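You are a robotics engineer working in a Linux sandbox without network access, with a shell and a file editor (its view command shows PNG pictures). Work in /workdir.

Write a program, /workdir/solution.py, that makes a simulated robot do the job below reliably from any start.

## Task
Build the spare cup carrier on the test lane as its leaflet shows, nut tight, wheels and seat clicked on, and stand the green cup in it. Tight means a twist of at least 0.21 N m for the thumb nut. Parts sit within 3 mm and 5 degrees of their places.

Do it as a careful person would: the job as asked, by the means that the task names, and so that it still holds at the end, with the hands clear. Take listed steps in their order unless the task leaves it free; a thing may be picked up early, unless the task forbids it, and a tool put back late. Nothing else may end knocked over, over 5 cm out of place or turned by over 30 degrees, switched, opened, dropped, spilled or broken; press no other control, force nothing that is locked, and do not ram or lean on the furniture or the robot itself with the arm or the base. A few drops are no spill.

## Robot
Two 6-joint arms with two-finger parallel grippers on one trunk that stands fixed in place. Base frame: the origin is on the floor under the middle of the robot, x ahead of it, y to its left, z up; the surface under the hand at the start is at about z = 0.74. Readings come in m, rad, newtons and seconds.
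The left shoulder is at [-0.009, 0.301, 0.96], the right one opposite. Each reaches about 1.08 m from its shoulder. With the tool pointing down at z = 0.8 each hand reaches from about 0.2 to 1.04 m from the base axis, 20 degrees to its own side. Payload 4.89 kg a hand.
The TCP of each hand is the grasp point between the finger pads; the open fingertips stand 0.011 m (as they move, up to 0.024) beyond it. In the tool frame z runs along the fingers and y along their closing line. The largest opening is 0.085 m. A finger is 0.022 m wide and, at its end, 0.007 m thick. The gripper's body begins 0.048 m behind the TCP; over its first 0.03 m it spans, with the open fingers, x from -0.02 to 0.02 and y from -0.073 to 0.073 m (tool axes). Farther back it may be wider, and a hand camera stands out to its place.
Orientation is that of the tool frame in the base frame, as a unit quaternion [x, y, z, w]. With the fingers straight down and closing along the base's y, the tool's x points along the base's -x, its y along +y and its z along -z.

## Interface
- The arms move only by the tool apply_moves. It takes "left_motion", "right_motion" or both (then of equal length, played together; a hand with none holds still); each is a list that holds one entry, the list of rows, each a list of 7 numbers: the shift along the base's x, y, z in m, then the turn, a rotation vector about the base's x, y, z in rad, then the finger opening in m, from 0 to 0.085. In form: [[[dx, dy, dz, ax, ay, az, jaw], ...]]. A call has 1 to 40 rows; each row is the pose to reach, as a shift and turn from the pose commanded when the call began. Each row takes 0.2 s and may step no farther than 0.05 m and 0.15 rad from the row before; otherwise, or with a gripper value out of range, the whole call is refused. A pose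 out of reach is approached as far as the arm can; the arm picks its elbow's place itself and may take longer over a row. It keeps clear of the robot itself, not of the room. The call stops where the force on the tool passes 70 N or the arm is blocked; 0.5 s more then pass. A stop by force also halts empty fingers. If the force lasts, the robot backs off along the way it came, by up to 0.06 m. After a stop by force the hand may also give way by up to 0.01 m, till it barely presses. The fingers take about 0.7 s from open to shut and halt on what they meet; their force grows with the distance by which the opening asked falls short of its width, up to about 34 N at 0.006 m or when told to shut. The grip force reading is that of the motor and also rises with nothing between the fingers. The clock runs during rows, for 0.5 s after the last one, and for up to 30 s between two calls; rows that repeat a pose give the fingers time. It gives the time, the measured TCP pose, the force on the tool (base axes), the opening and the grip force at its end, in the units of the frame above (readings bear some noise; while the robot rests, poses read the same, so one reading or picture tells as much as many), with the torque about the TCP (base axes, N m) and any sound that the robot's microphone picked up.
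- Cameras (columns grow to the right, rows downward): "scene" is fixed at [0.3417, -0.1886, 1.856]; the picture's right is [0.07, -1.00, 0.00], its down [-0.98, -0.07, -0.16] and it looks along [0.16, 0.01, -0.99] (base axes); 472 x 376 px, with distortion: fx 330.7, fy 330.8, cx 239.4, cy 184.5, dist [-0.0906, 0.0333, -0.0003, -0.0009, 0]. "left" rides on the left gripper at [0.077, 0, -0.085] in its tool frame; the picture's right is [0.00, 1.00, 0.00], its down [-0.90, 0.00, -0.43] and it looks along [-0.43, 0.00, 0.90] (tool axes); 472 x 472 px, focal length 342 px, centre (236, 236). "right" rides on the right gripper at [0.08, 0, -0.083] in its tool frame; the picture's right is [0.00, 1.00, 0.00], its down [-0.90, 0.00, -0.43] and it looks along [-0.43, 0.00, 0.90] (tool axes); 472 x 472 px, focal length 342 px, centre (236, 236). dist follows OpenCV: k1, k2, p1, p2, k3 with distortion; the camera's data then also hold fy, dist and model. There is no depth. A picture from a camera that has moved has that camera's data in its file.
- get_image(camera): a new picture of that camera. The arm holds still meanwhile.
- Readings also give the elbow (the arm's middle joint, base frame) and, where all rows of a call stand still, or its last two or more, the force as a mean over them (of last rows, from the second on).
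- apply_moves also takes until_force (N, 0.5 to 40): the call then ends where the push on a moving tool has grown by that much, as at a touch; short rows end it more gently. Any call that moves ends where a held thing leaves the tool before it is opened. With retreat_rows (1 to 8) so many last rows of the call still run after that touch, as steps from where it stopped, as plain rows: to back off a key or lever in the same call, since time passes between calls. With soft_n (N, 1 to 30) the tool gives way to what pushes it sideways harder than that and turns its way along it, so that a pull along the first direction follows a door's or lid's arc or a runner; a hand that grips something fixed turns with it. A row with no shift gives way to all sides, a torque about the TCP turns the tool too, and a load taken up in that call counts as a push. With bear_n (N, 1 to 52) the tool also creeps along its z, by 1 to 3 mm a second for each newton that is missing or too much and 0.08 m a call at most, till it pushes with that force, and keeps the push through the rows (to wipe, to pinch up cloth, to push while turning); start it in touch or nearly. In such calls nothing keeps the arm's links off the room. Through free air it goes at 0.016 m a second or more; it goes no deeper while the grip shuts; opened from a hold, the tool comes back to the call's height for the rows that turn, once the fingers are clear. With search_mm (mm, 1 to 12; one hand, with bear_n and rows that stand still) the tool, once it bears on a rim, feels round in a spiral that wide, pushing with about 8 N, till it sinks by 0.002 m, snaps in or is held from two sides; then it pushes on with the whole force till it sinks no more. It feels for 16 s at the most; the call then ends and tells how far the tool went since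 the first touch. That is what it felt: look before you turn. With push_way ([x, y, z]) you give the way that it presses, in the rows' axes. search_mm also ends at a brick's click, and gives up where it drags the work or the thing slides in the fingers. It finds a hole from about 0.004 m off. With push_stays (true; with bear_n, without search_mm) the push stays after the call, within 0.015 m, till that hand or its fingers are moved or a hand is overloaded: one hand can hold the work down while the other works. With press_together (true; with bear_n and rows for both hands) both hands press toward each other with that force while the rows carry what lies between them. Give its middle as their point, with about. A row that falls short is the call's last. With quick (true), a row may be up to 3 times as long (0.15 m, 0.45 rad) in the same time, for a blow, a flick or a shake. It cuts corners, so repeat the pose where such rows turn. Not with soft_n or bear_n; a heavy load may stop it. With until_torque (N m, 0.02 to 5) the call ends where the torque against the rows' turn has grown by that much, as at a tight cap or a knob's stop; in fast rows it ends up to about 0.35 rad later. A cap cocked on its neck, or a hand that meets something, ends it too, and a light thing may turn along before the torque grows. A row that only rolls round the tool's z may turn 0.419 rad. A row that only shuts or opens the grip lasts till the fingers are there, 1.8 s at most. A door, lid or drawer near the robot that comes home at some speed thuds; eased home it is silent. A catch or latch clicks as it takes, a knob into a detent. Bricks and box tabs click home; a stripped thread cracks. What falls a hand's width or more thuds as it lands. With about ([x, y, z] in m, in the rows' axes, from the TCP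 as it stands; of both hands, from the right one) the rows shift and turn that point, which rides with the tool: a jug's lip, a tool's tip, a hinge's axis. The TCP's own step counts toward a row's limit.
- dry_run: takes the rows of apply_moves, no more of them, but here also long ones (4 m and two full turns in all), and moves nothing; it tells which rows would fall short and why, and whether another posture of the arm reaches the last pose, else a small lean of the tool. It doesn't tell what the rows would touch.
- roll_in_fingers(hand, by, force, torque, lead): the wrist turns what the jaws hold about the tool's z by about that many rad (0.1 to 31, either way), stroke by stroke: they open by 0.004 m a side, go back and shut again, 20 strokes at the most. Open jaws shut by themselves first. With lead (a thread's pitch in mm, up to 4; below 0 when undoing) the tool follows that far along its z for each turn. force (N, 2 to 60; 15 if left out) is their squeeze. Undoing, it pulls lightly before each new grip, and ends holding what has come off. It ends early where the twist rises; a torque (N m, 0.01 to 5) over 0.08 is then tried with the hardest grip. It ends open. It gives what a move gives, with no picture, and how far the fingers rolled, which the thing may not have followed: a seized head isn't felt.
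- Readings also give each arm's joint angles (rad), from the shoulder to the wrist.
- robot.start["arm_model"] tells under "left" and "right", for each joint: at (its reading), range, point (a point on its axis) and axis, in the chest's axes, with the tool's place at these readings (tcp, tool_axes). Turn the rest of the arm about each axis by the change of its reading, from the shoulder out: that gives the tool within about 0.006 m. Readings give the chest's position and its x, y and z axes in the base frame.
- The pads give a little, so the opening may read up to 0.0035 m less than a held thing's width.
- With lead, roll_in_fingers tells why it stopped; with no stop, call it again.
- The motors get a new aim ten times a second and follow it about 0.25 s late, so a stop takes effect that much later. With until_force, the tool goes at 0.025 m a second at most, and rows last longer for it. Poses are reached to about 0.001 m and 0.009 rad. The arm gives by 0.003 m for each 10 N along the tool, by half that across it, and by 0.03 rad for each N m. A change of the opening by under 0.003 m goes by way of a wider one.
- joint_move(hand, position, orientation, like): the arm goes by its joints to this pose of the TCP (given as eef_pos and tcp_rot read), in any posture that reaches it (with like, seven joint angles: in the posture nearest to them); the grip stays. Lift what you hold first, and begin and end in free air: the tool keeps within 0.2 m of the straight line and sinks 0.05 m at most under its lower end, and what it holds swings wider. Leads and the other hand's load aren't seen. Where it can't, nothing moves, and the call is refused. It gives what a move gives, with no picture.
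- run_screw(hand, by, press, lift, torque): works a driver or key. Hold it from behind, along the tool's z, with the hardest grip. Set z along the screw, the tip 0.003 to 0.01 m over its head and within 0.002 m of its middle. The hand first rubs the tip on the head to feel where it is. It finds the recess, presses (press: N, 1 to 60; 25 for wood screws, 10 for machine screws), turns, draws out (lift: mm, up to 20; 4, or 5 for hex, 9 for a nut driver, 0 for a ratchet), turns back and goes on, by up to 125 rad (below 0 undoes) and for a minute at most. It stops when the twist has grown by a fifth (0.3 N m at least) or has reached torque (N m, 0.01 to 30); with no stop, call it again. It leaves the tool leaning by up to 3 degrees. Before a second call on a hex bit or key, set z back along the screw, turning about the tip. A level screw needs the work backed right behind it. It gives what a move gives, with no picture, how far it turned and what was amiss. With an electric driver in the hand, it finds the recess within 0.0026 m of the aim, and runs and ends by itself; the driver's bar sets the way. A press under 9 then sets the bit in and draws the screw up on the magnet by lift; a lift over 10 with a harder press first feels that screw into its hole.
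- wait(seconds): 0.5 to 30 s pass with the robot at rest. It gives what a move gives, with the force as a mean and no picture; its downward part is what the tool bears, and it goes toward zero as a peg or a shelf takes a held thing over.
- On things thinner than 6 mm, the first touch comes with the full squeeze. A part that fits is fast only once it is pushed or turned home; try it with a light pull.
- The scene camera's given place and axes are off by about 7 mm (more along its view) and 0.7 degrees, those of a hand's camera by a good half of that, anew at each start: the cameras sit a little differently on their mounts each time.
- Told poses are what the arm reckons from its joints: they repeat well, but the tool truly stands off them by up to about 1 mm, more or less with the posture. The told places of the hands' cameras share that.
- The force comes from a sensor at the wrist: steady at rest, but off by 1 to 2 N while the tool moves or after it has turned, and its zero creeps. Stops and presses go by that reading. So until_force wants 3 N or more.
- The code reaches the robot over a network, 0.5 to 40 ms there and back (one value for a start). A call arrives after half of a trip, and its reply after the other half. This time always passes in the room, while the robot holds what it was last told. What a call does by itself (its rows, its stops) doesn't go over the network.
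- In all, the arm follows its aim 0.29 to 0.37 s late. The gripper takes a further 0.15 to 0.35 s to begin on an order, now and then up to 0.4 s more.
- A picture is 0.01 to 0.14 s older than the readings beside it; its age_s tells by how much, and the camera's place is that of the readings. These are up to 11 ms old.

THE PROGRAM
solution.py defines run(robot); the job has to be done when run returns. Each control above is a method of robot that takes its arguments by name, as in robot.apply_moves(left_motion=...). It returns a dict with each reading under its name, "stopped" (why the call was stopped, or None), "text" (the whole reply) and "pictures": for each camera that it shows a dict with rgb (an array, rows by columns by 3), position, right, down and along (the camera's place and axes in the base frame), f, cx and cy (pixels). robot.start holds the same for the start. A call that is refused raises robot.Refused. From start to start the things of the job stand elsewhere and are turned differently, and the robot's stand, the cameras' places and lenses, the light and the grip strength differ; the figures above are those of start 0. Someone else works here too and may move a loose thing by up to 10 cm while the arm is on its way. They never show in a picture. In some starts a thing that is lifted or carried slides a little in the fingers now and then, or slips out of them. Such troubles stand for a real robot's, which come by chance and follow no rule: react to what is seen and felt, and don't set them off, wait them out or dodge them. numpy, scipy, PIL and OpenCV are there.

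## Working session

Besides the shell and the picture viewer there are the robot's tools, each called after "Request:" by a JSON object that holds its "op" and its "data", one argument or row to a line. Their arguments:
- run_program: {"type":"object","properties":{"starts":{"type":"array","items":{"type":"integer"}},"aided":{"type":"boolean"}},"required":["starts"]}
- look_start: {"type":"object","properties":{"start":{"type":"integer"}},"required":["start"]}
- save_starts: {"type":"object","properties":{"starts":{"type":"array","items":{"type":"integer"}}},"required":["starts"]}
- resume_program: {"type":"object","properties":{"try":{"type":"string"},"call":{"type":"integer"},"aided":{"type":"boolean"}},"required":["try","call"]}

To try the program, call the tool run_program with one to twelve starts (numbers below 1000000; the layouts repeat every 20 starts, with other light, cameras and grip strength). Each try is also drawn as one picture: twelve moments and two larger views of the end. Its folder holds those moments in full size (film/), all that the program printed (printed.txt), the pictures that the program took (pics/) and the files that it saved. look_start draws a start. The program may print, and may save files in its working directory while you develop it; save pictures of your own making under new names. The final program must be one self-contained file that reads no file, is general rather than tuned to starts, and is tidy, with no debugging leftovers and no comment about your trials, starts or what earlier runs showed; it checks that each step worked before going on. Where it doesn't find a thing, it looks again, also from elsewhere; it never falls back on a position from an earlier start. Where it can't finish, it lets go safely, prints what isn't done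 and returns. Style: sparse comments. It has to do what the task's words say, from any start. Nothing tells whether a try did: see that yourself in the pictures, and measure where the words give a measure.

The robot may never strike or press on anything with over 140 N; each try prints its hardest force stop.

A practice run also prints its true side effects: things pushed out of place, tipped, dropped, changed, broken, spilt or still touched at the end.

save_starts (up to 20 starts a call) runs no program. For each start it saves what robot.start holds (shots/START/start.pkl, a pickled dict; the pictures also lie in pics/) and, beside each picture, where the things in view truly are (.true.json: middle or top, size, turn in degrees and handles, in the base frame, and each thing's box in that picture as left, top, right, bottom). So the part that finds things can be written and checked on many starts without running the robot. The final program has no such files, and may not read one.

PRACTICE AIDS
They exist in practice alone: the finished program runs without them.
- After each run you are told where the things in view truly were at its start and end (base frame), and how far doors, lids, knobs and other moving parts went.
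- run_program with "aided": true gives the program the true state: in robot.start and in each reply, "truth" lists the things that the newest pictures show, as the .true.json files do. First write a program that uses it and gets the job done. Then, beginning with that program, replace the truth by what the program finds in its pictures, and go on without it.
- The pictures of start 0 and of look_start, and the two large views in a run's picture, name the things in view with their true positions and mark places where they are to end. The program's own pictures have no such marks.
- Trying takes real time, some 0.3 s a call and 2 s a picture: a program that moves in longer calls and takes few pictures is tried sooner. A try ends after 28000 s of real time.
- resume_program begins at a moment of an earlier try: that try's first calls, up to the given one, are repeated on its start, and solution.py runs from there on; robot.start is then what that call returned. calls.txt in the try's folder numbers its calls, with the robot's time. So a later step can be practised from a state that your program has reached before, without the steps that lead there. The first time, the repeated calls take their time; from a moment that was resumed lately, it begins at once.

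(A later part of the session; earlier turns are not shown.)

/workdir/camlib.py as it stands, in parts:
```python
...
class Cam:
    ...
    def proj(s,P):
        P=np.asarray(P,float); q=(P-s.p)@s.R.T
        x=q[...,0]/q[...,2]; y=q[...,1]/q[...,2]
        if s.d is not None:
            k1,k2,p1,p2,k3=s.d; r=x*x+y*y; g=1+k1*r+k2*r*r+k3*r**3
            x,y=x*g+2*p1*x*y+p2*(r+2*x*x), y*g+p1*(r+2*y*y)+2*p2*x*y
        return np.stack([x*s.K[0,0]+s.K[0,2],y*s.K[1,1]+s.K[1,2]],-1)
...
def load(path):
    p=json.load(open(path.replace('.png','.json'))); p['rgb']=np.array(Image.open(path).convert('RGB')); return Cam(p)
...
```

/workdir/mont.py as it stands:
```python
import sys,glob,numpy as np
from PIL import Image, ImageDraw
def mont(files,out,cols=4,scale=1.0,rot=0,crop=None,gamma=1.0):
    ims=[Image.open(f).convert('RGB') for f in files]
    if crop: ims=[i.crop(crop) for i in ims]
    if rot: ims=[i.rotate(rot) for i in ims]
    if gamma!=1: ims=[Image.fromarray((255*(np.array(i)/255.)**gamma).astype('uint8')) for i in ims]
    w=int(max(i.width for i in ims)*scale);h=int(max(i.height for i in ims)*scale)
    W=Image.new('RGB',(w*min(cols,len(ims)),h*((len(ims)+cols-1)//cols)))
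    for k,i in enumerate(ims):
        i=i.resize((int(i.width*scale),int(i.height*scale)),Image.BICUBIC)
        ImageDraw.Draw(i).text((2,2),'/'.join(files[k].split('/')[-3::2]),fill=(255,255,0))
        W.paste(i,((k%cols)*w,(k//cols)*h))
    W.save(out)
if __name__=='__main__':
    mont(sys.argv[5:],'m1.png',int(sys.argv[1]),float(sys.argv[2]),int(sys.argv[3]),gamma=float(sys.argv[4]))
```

View /workdir/m1.png

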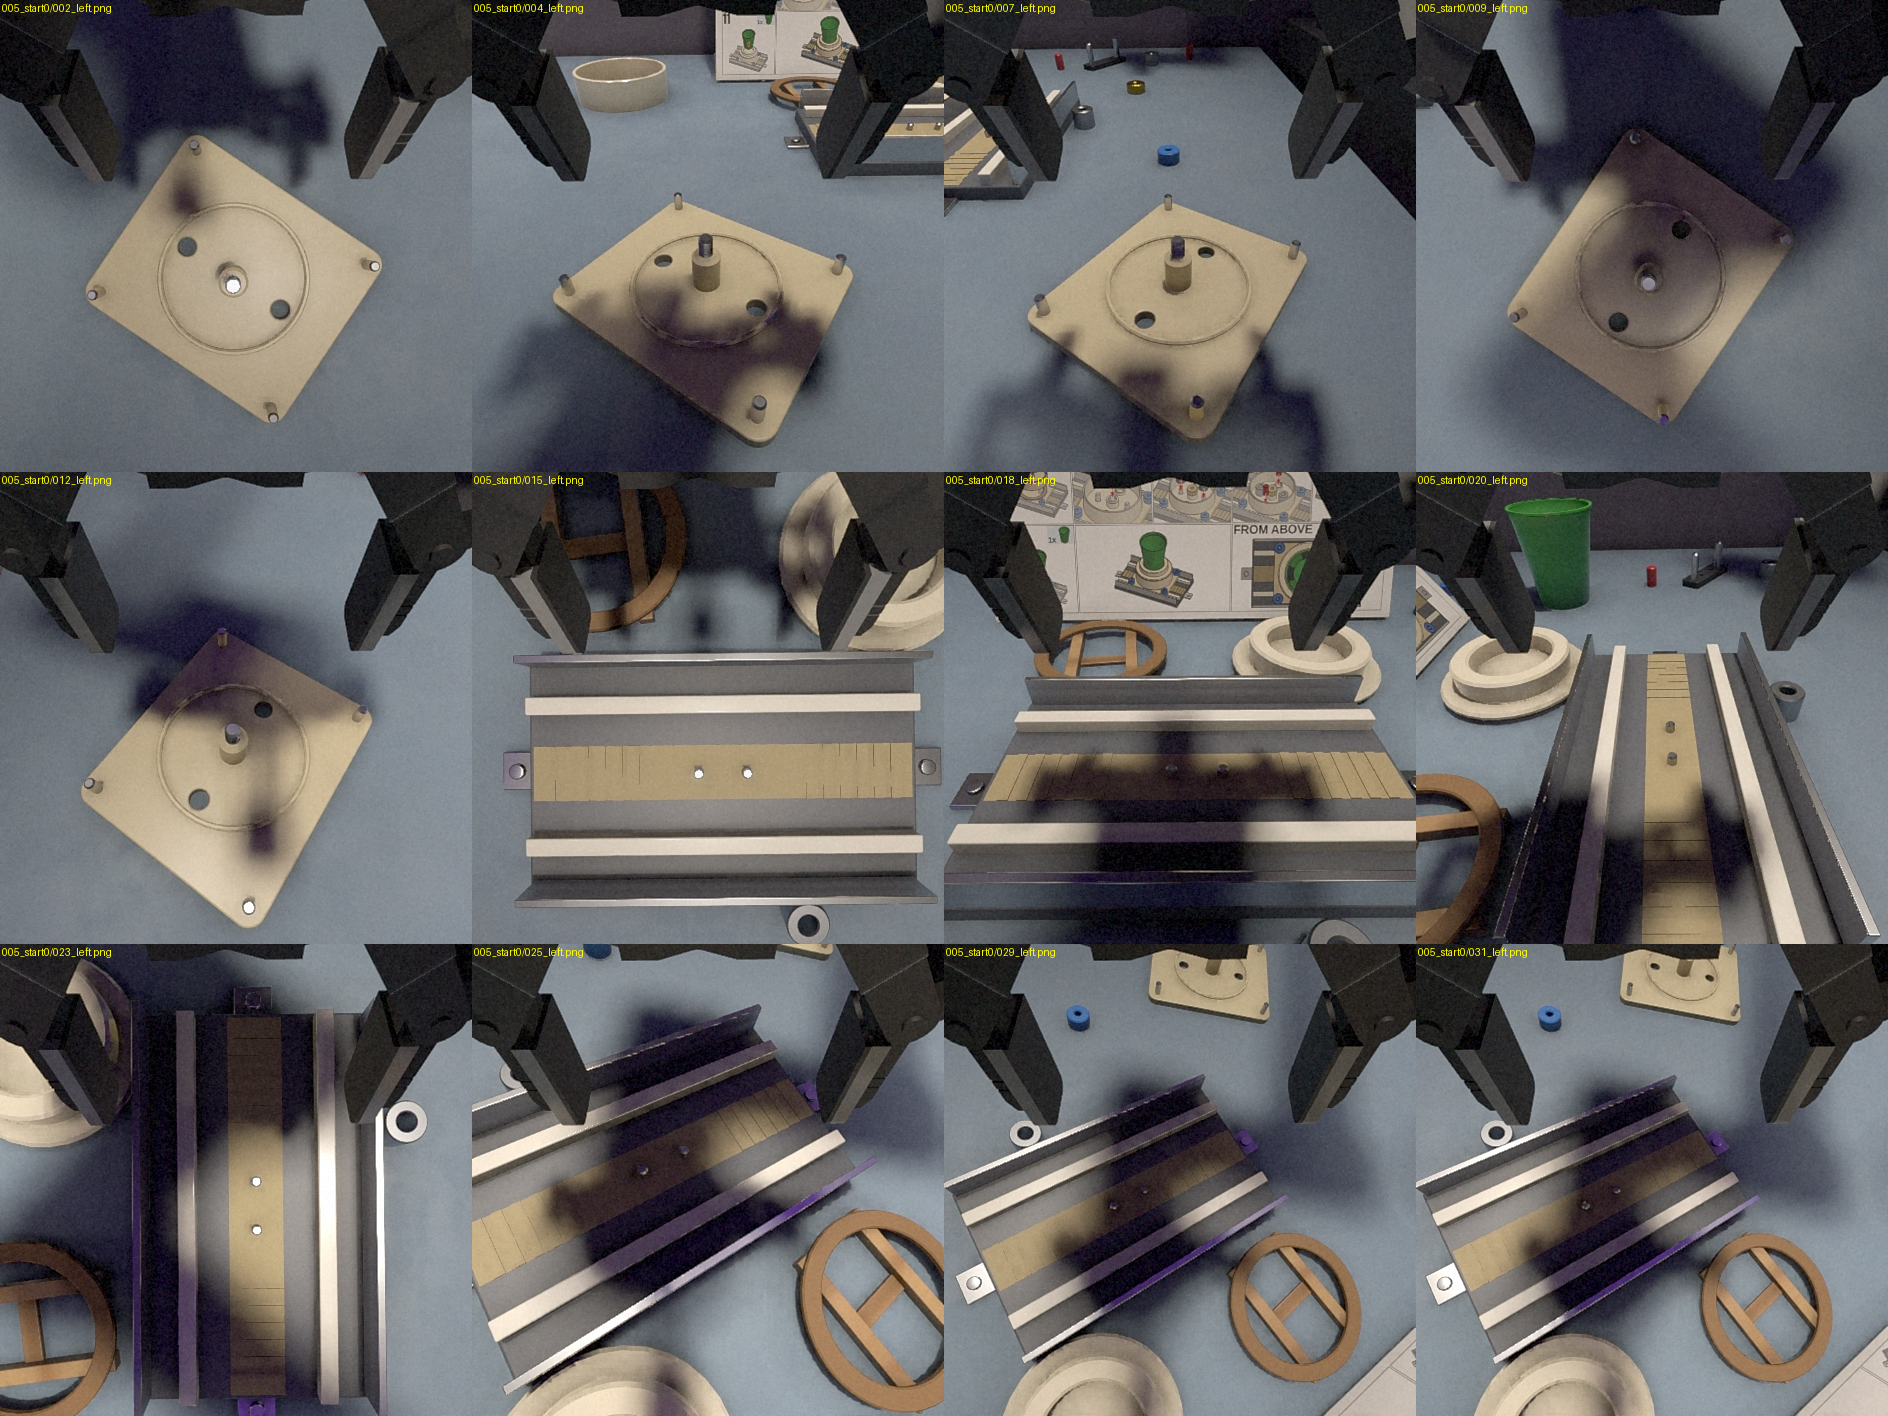

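```bash
cd /workdir; python3 -c "
from mont import *
d='runs/005_start0/pics/'
mont([d+f+'.png' for f in '034_left 037_left 040_left 042_left 044_left 080_right 082_right 086_right 088_right'.split()],'m1.png',3,1.3,180,gamma=0.7)
mont([d+f+'_right.png' for f in '049 052 055 058 061 064 067 070 074 076'.split()],'m2.png',5,1.6,180,crop=(116,76,356,316),gamma=0.6)
"
```

```text
(no output)
```

View /workdir/m1.png

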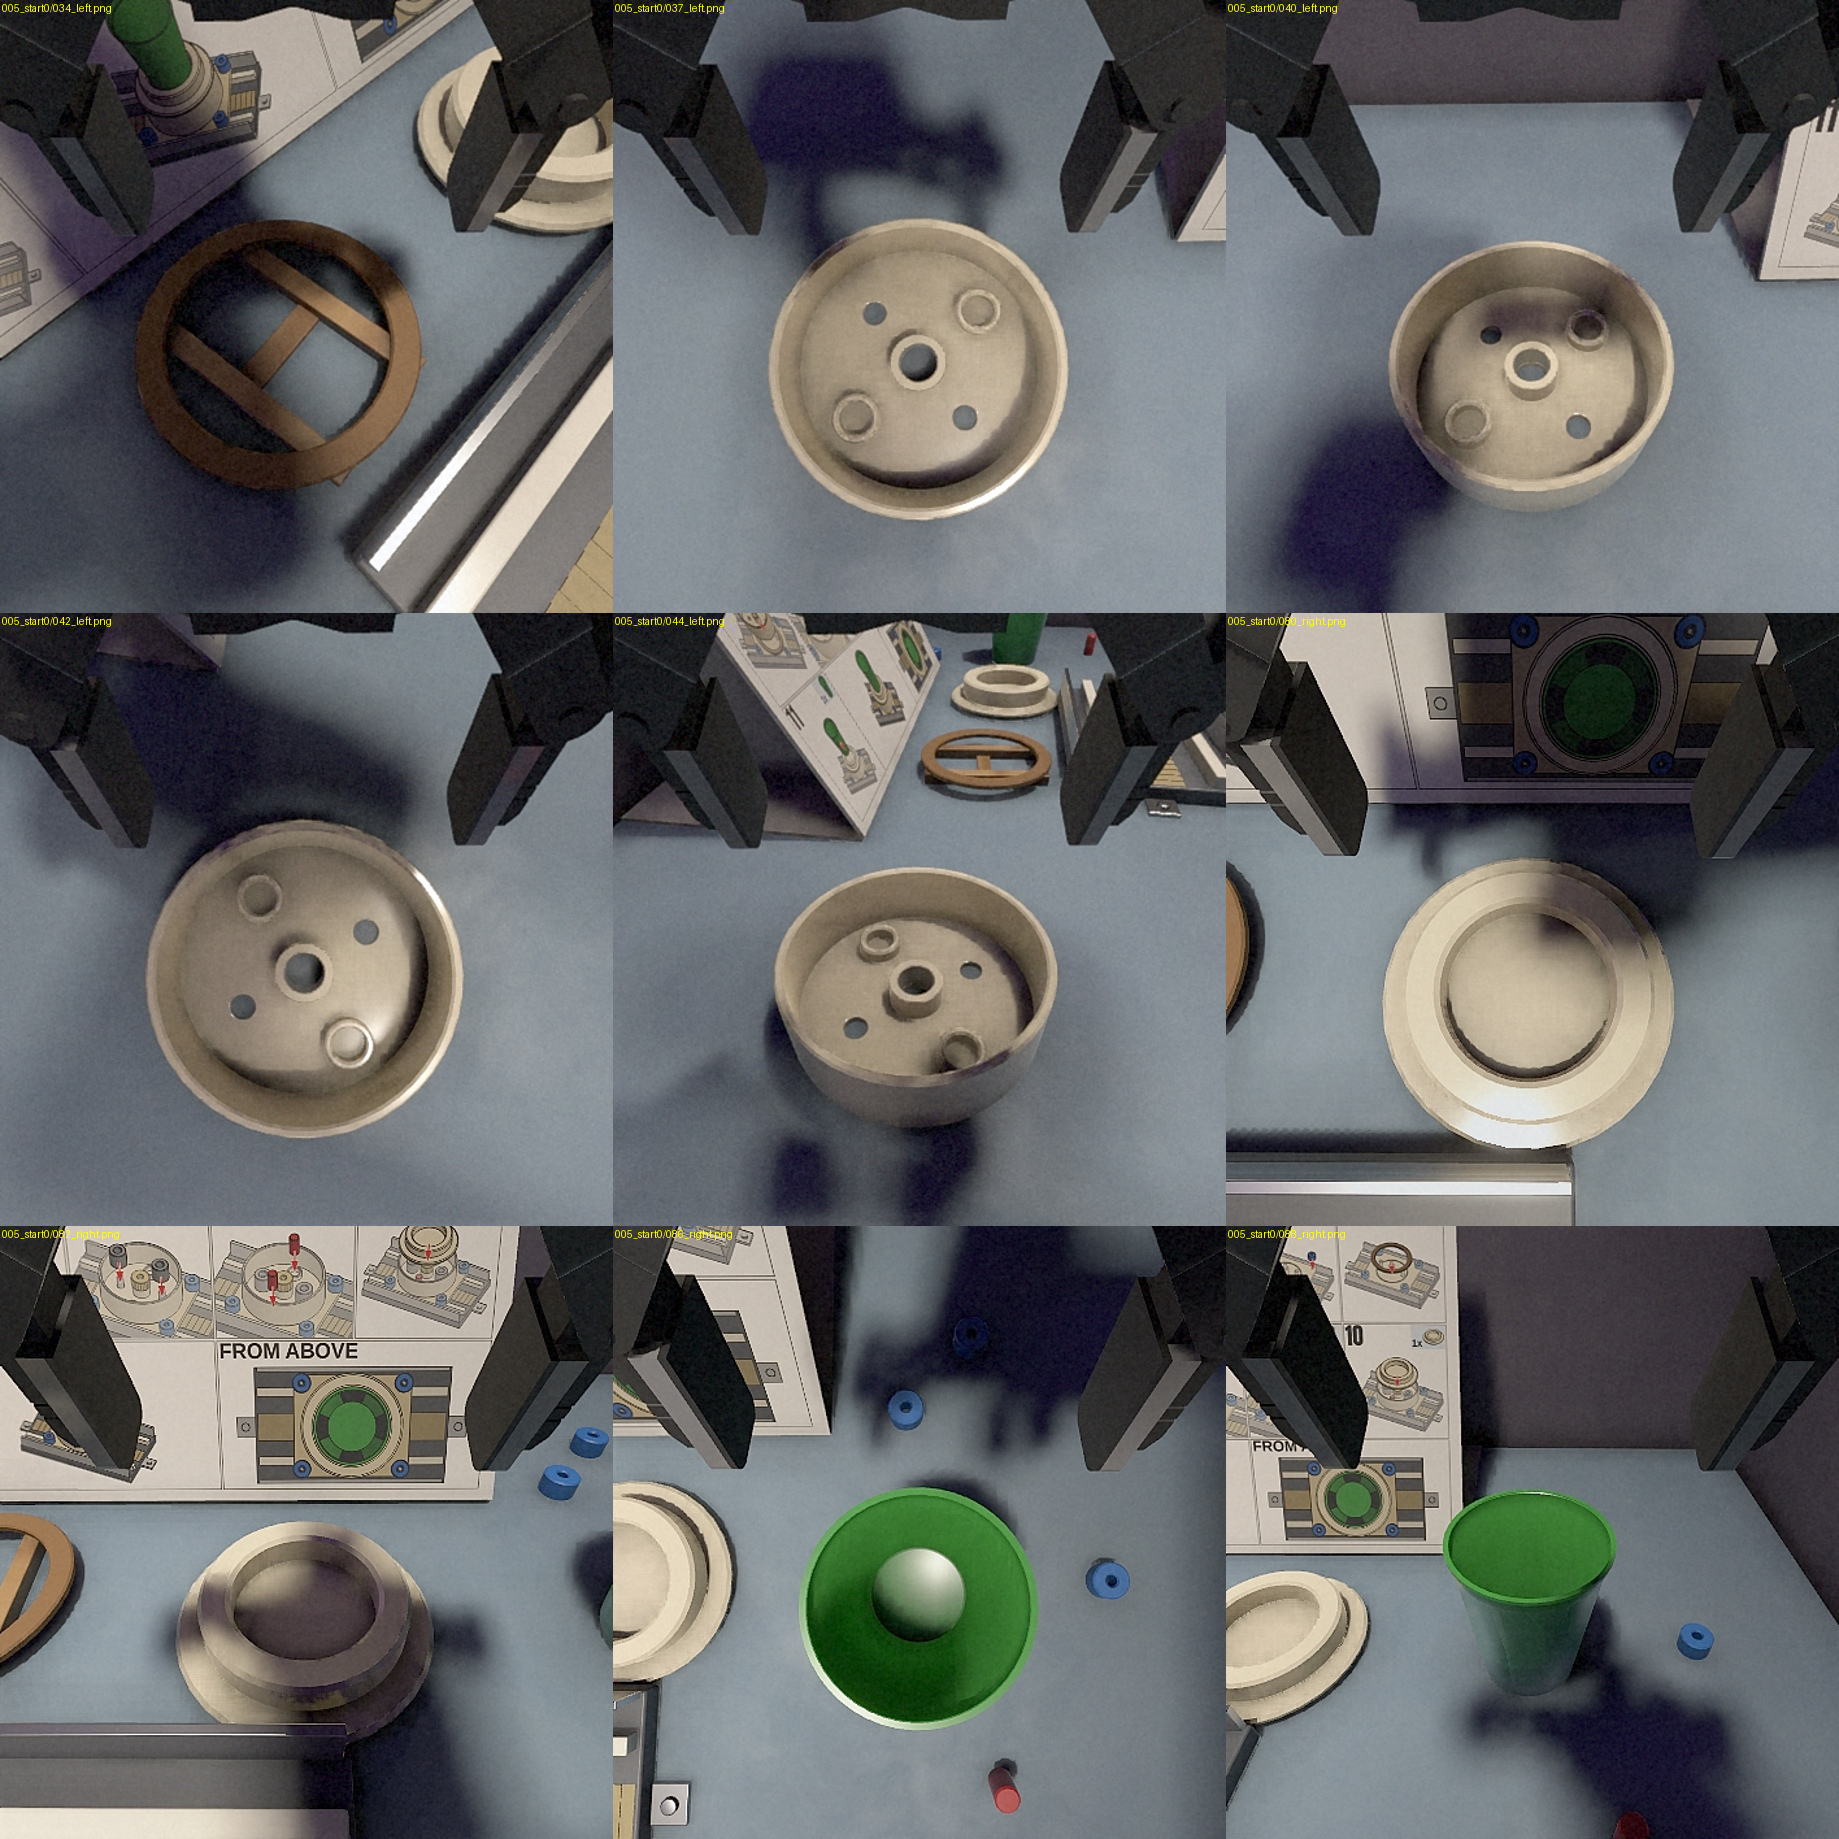

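View /workdir/m2.png

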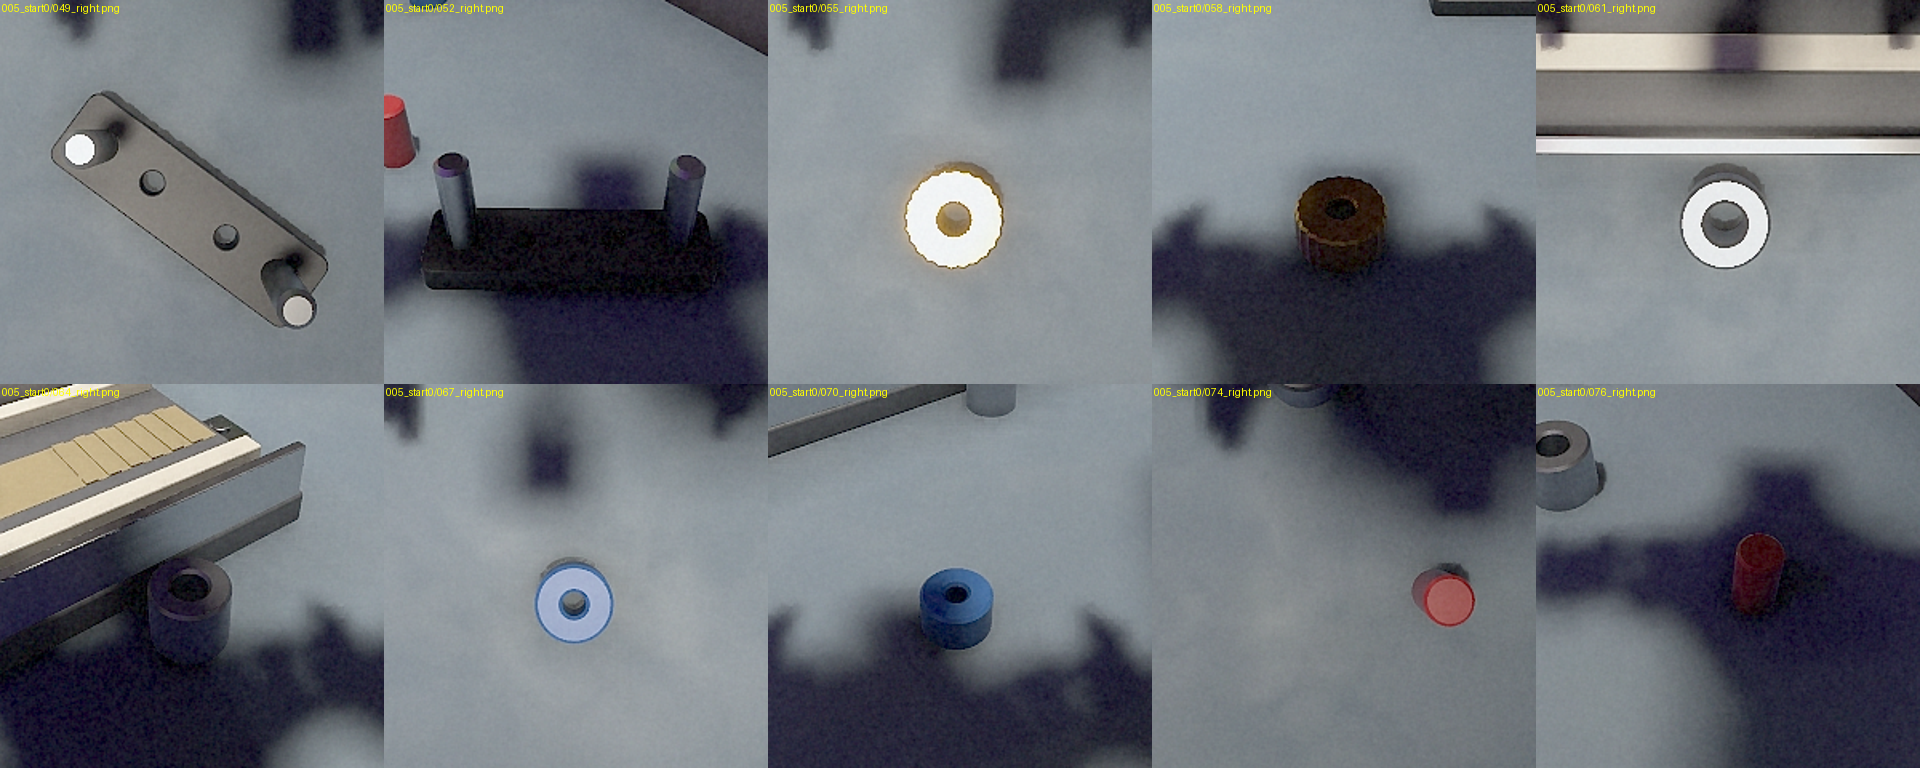

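```bash
cd /workdir; cat > ba0.py <<'E'
# rough hand-eye from SIFT tracks
from camlib import *
import glob,sys
from scipy.optimize import least_squares
from scipy.spatial.transform import Rotation as Rot
d='runs/005_start0/pics/'
def ortho(c,centre,yaw,z,half,res=0.00025):
    g=np.arange(-half,half,res); X,Y=np.meshgrid(g,-g)
    ca,sa=np.cos(yaw),np.sin(yaw)
    P=np.stack([centre[0]+ca*X-sa*Y,centre[1]+sa*X+ca*Y,z+0*X],-1)
    uv=(c.proj(P)-0.5).astype('float32')
    im=cv2.remap(c.rgb,uv[...,0],uv[...,1],cv2.INTER_CUBIC)
    im=(255*(im/255.)**0.7).astype('uint8')
    n=len(g)
    for k in range(int(-half*100),int(half*100)+1):
        i=int(round((k*0.01+half)/res)); 
        if 0<=i<n:
            im[i,::6]=(255,0,0) if k==0 else (0,255,0); im[::6,i]=(255,0,0) if k==0 else (0,255,0)
    return im
if __name__=='__main__':
    a=[ortho(load(d+'002_left.png'),(0.383,0.128),np.radians(-124),0.746,0.08),ortho(load(d+'009_left.png'),(0.383,0.128),np.radians(-124),0.746,0.08),ortho(load(d+'042_left.png'),(0.74,0.245),np.radians(-139),0.744,0.08)]
    b=[ortho(load(d+'049_right.png'),(0.518,-0.436),np.radians(54),0.748,0.08),ortho(load(d+'080_right.png'),(0.712,-0.187),0,0.768,0.08),ortho(load(d+'034_left.png'),(0.723,-0.013),np.radians(-83),0.755,0.08)]
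    Image.fromarray(np.vstack([np.hstack(a),np.hstack(b)])).save('m1.png')
    a=[ortho(load(d+'015_left.png'),(0.592,-0.08),np.radians(90),0.752,0.135,0.0003),ortho(load(d+'023_left.png'),(0.592,-0.08),np.radians(90),0.752,0.135,0.0003)]
    Image.fromarray(np.hstack(a)).save('m2.png')
E
python3 ba0.py
```

```text
(no output)
```

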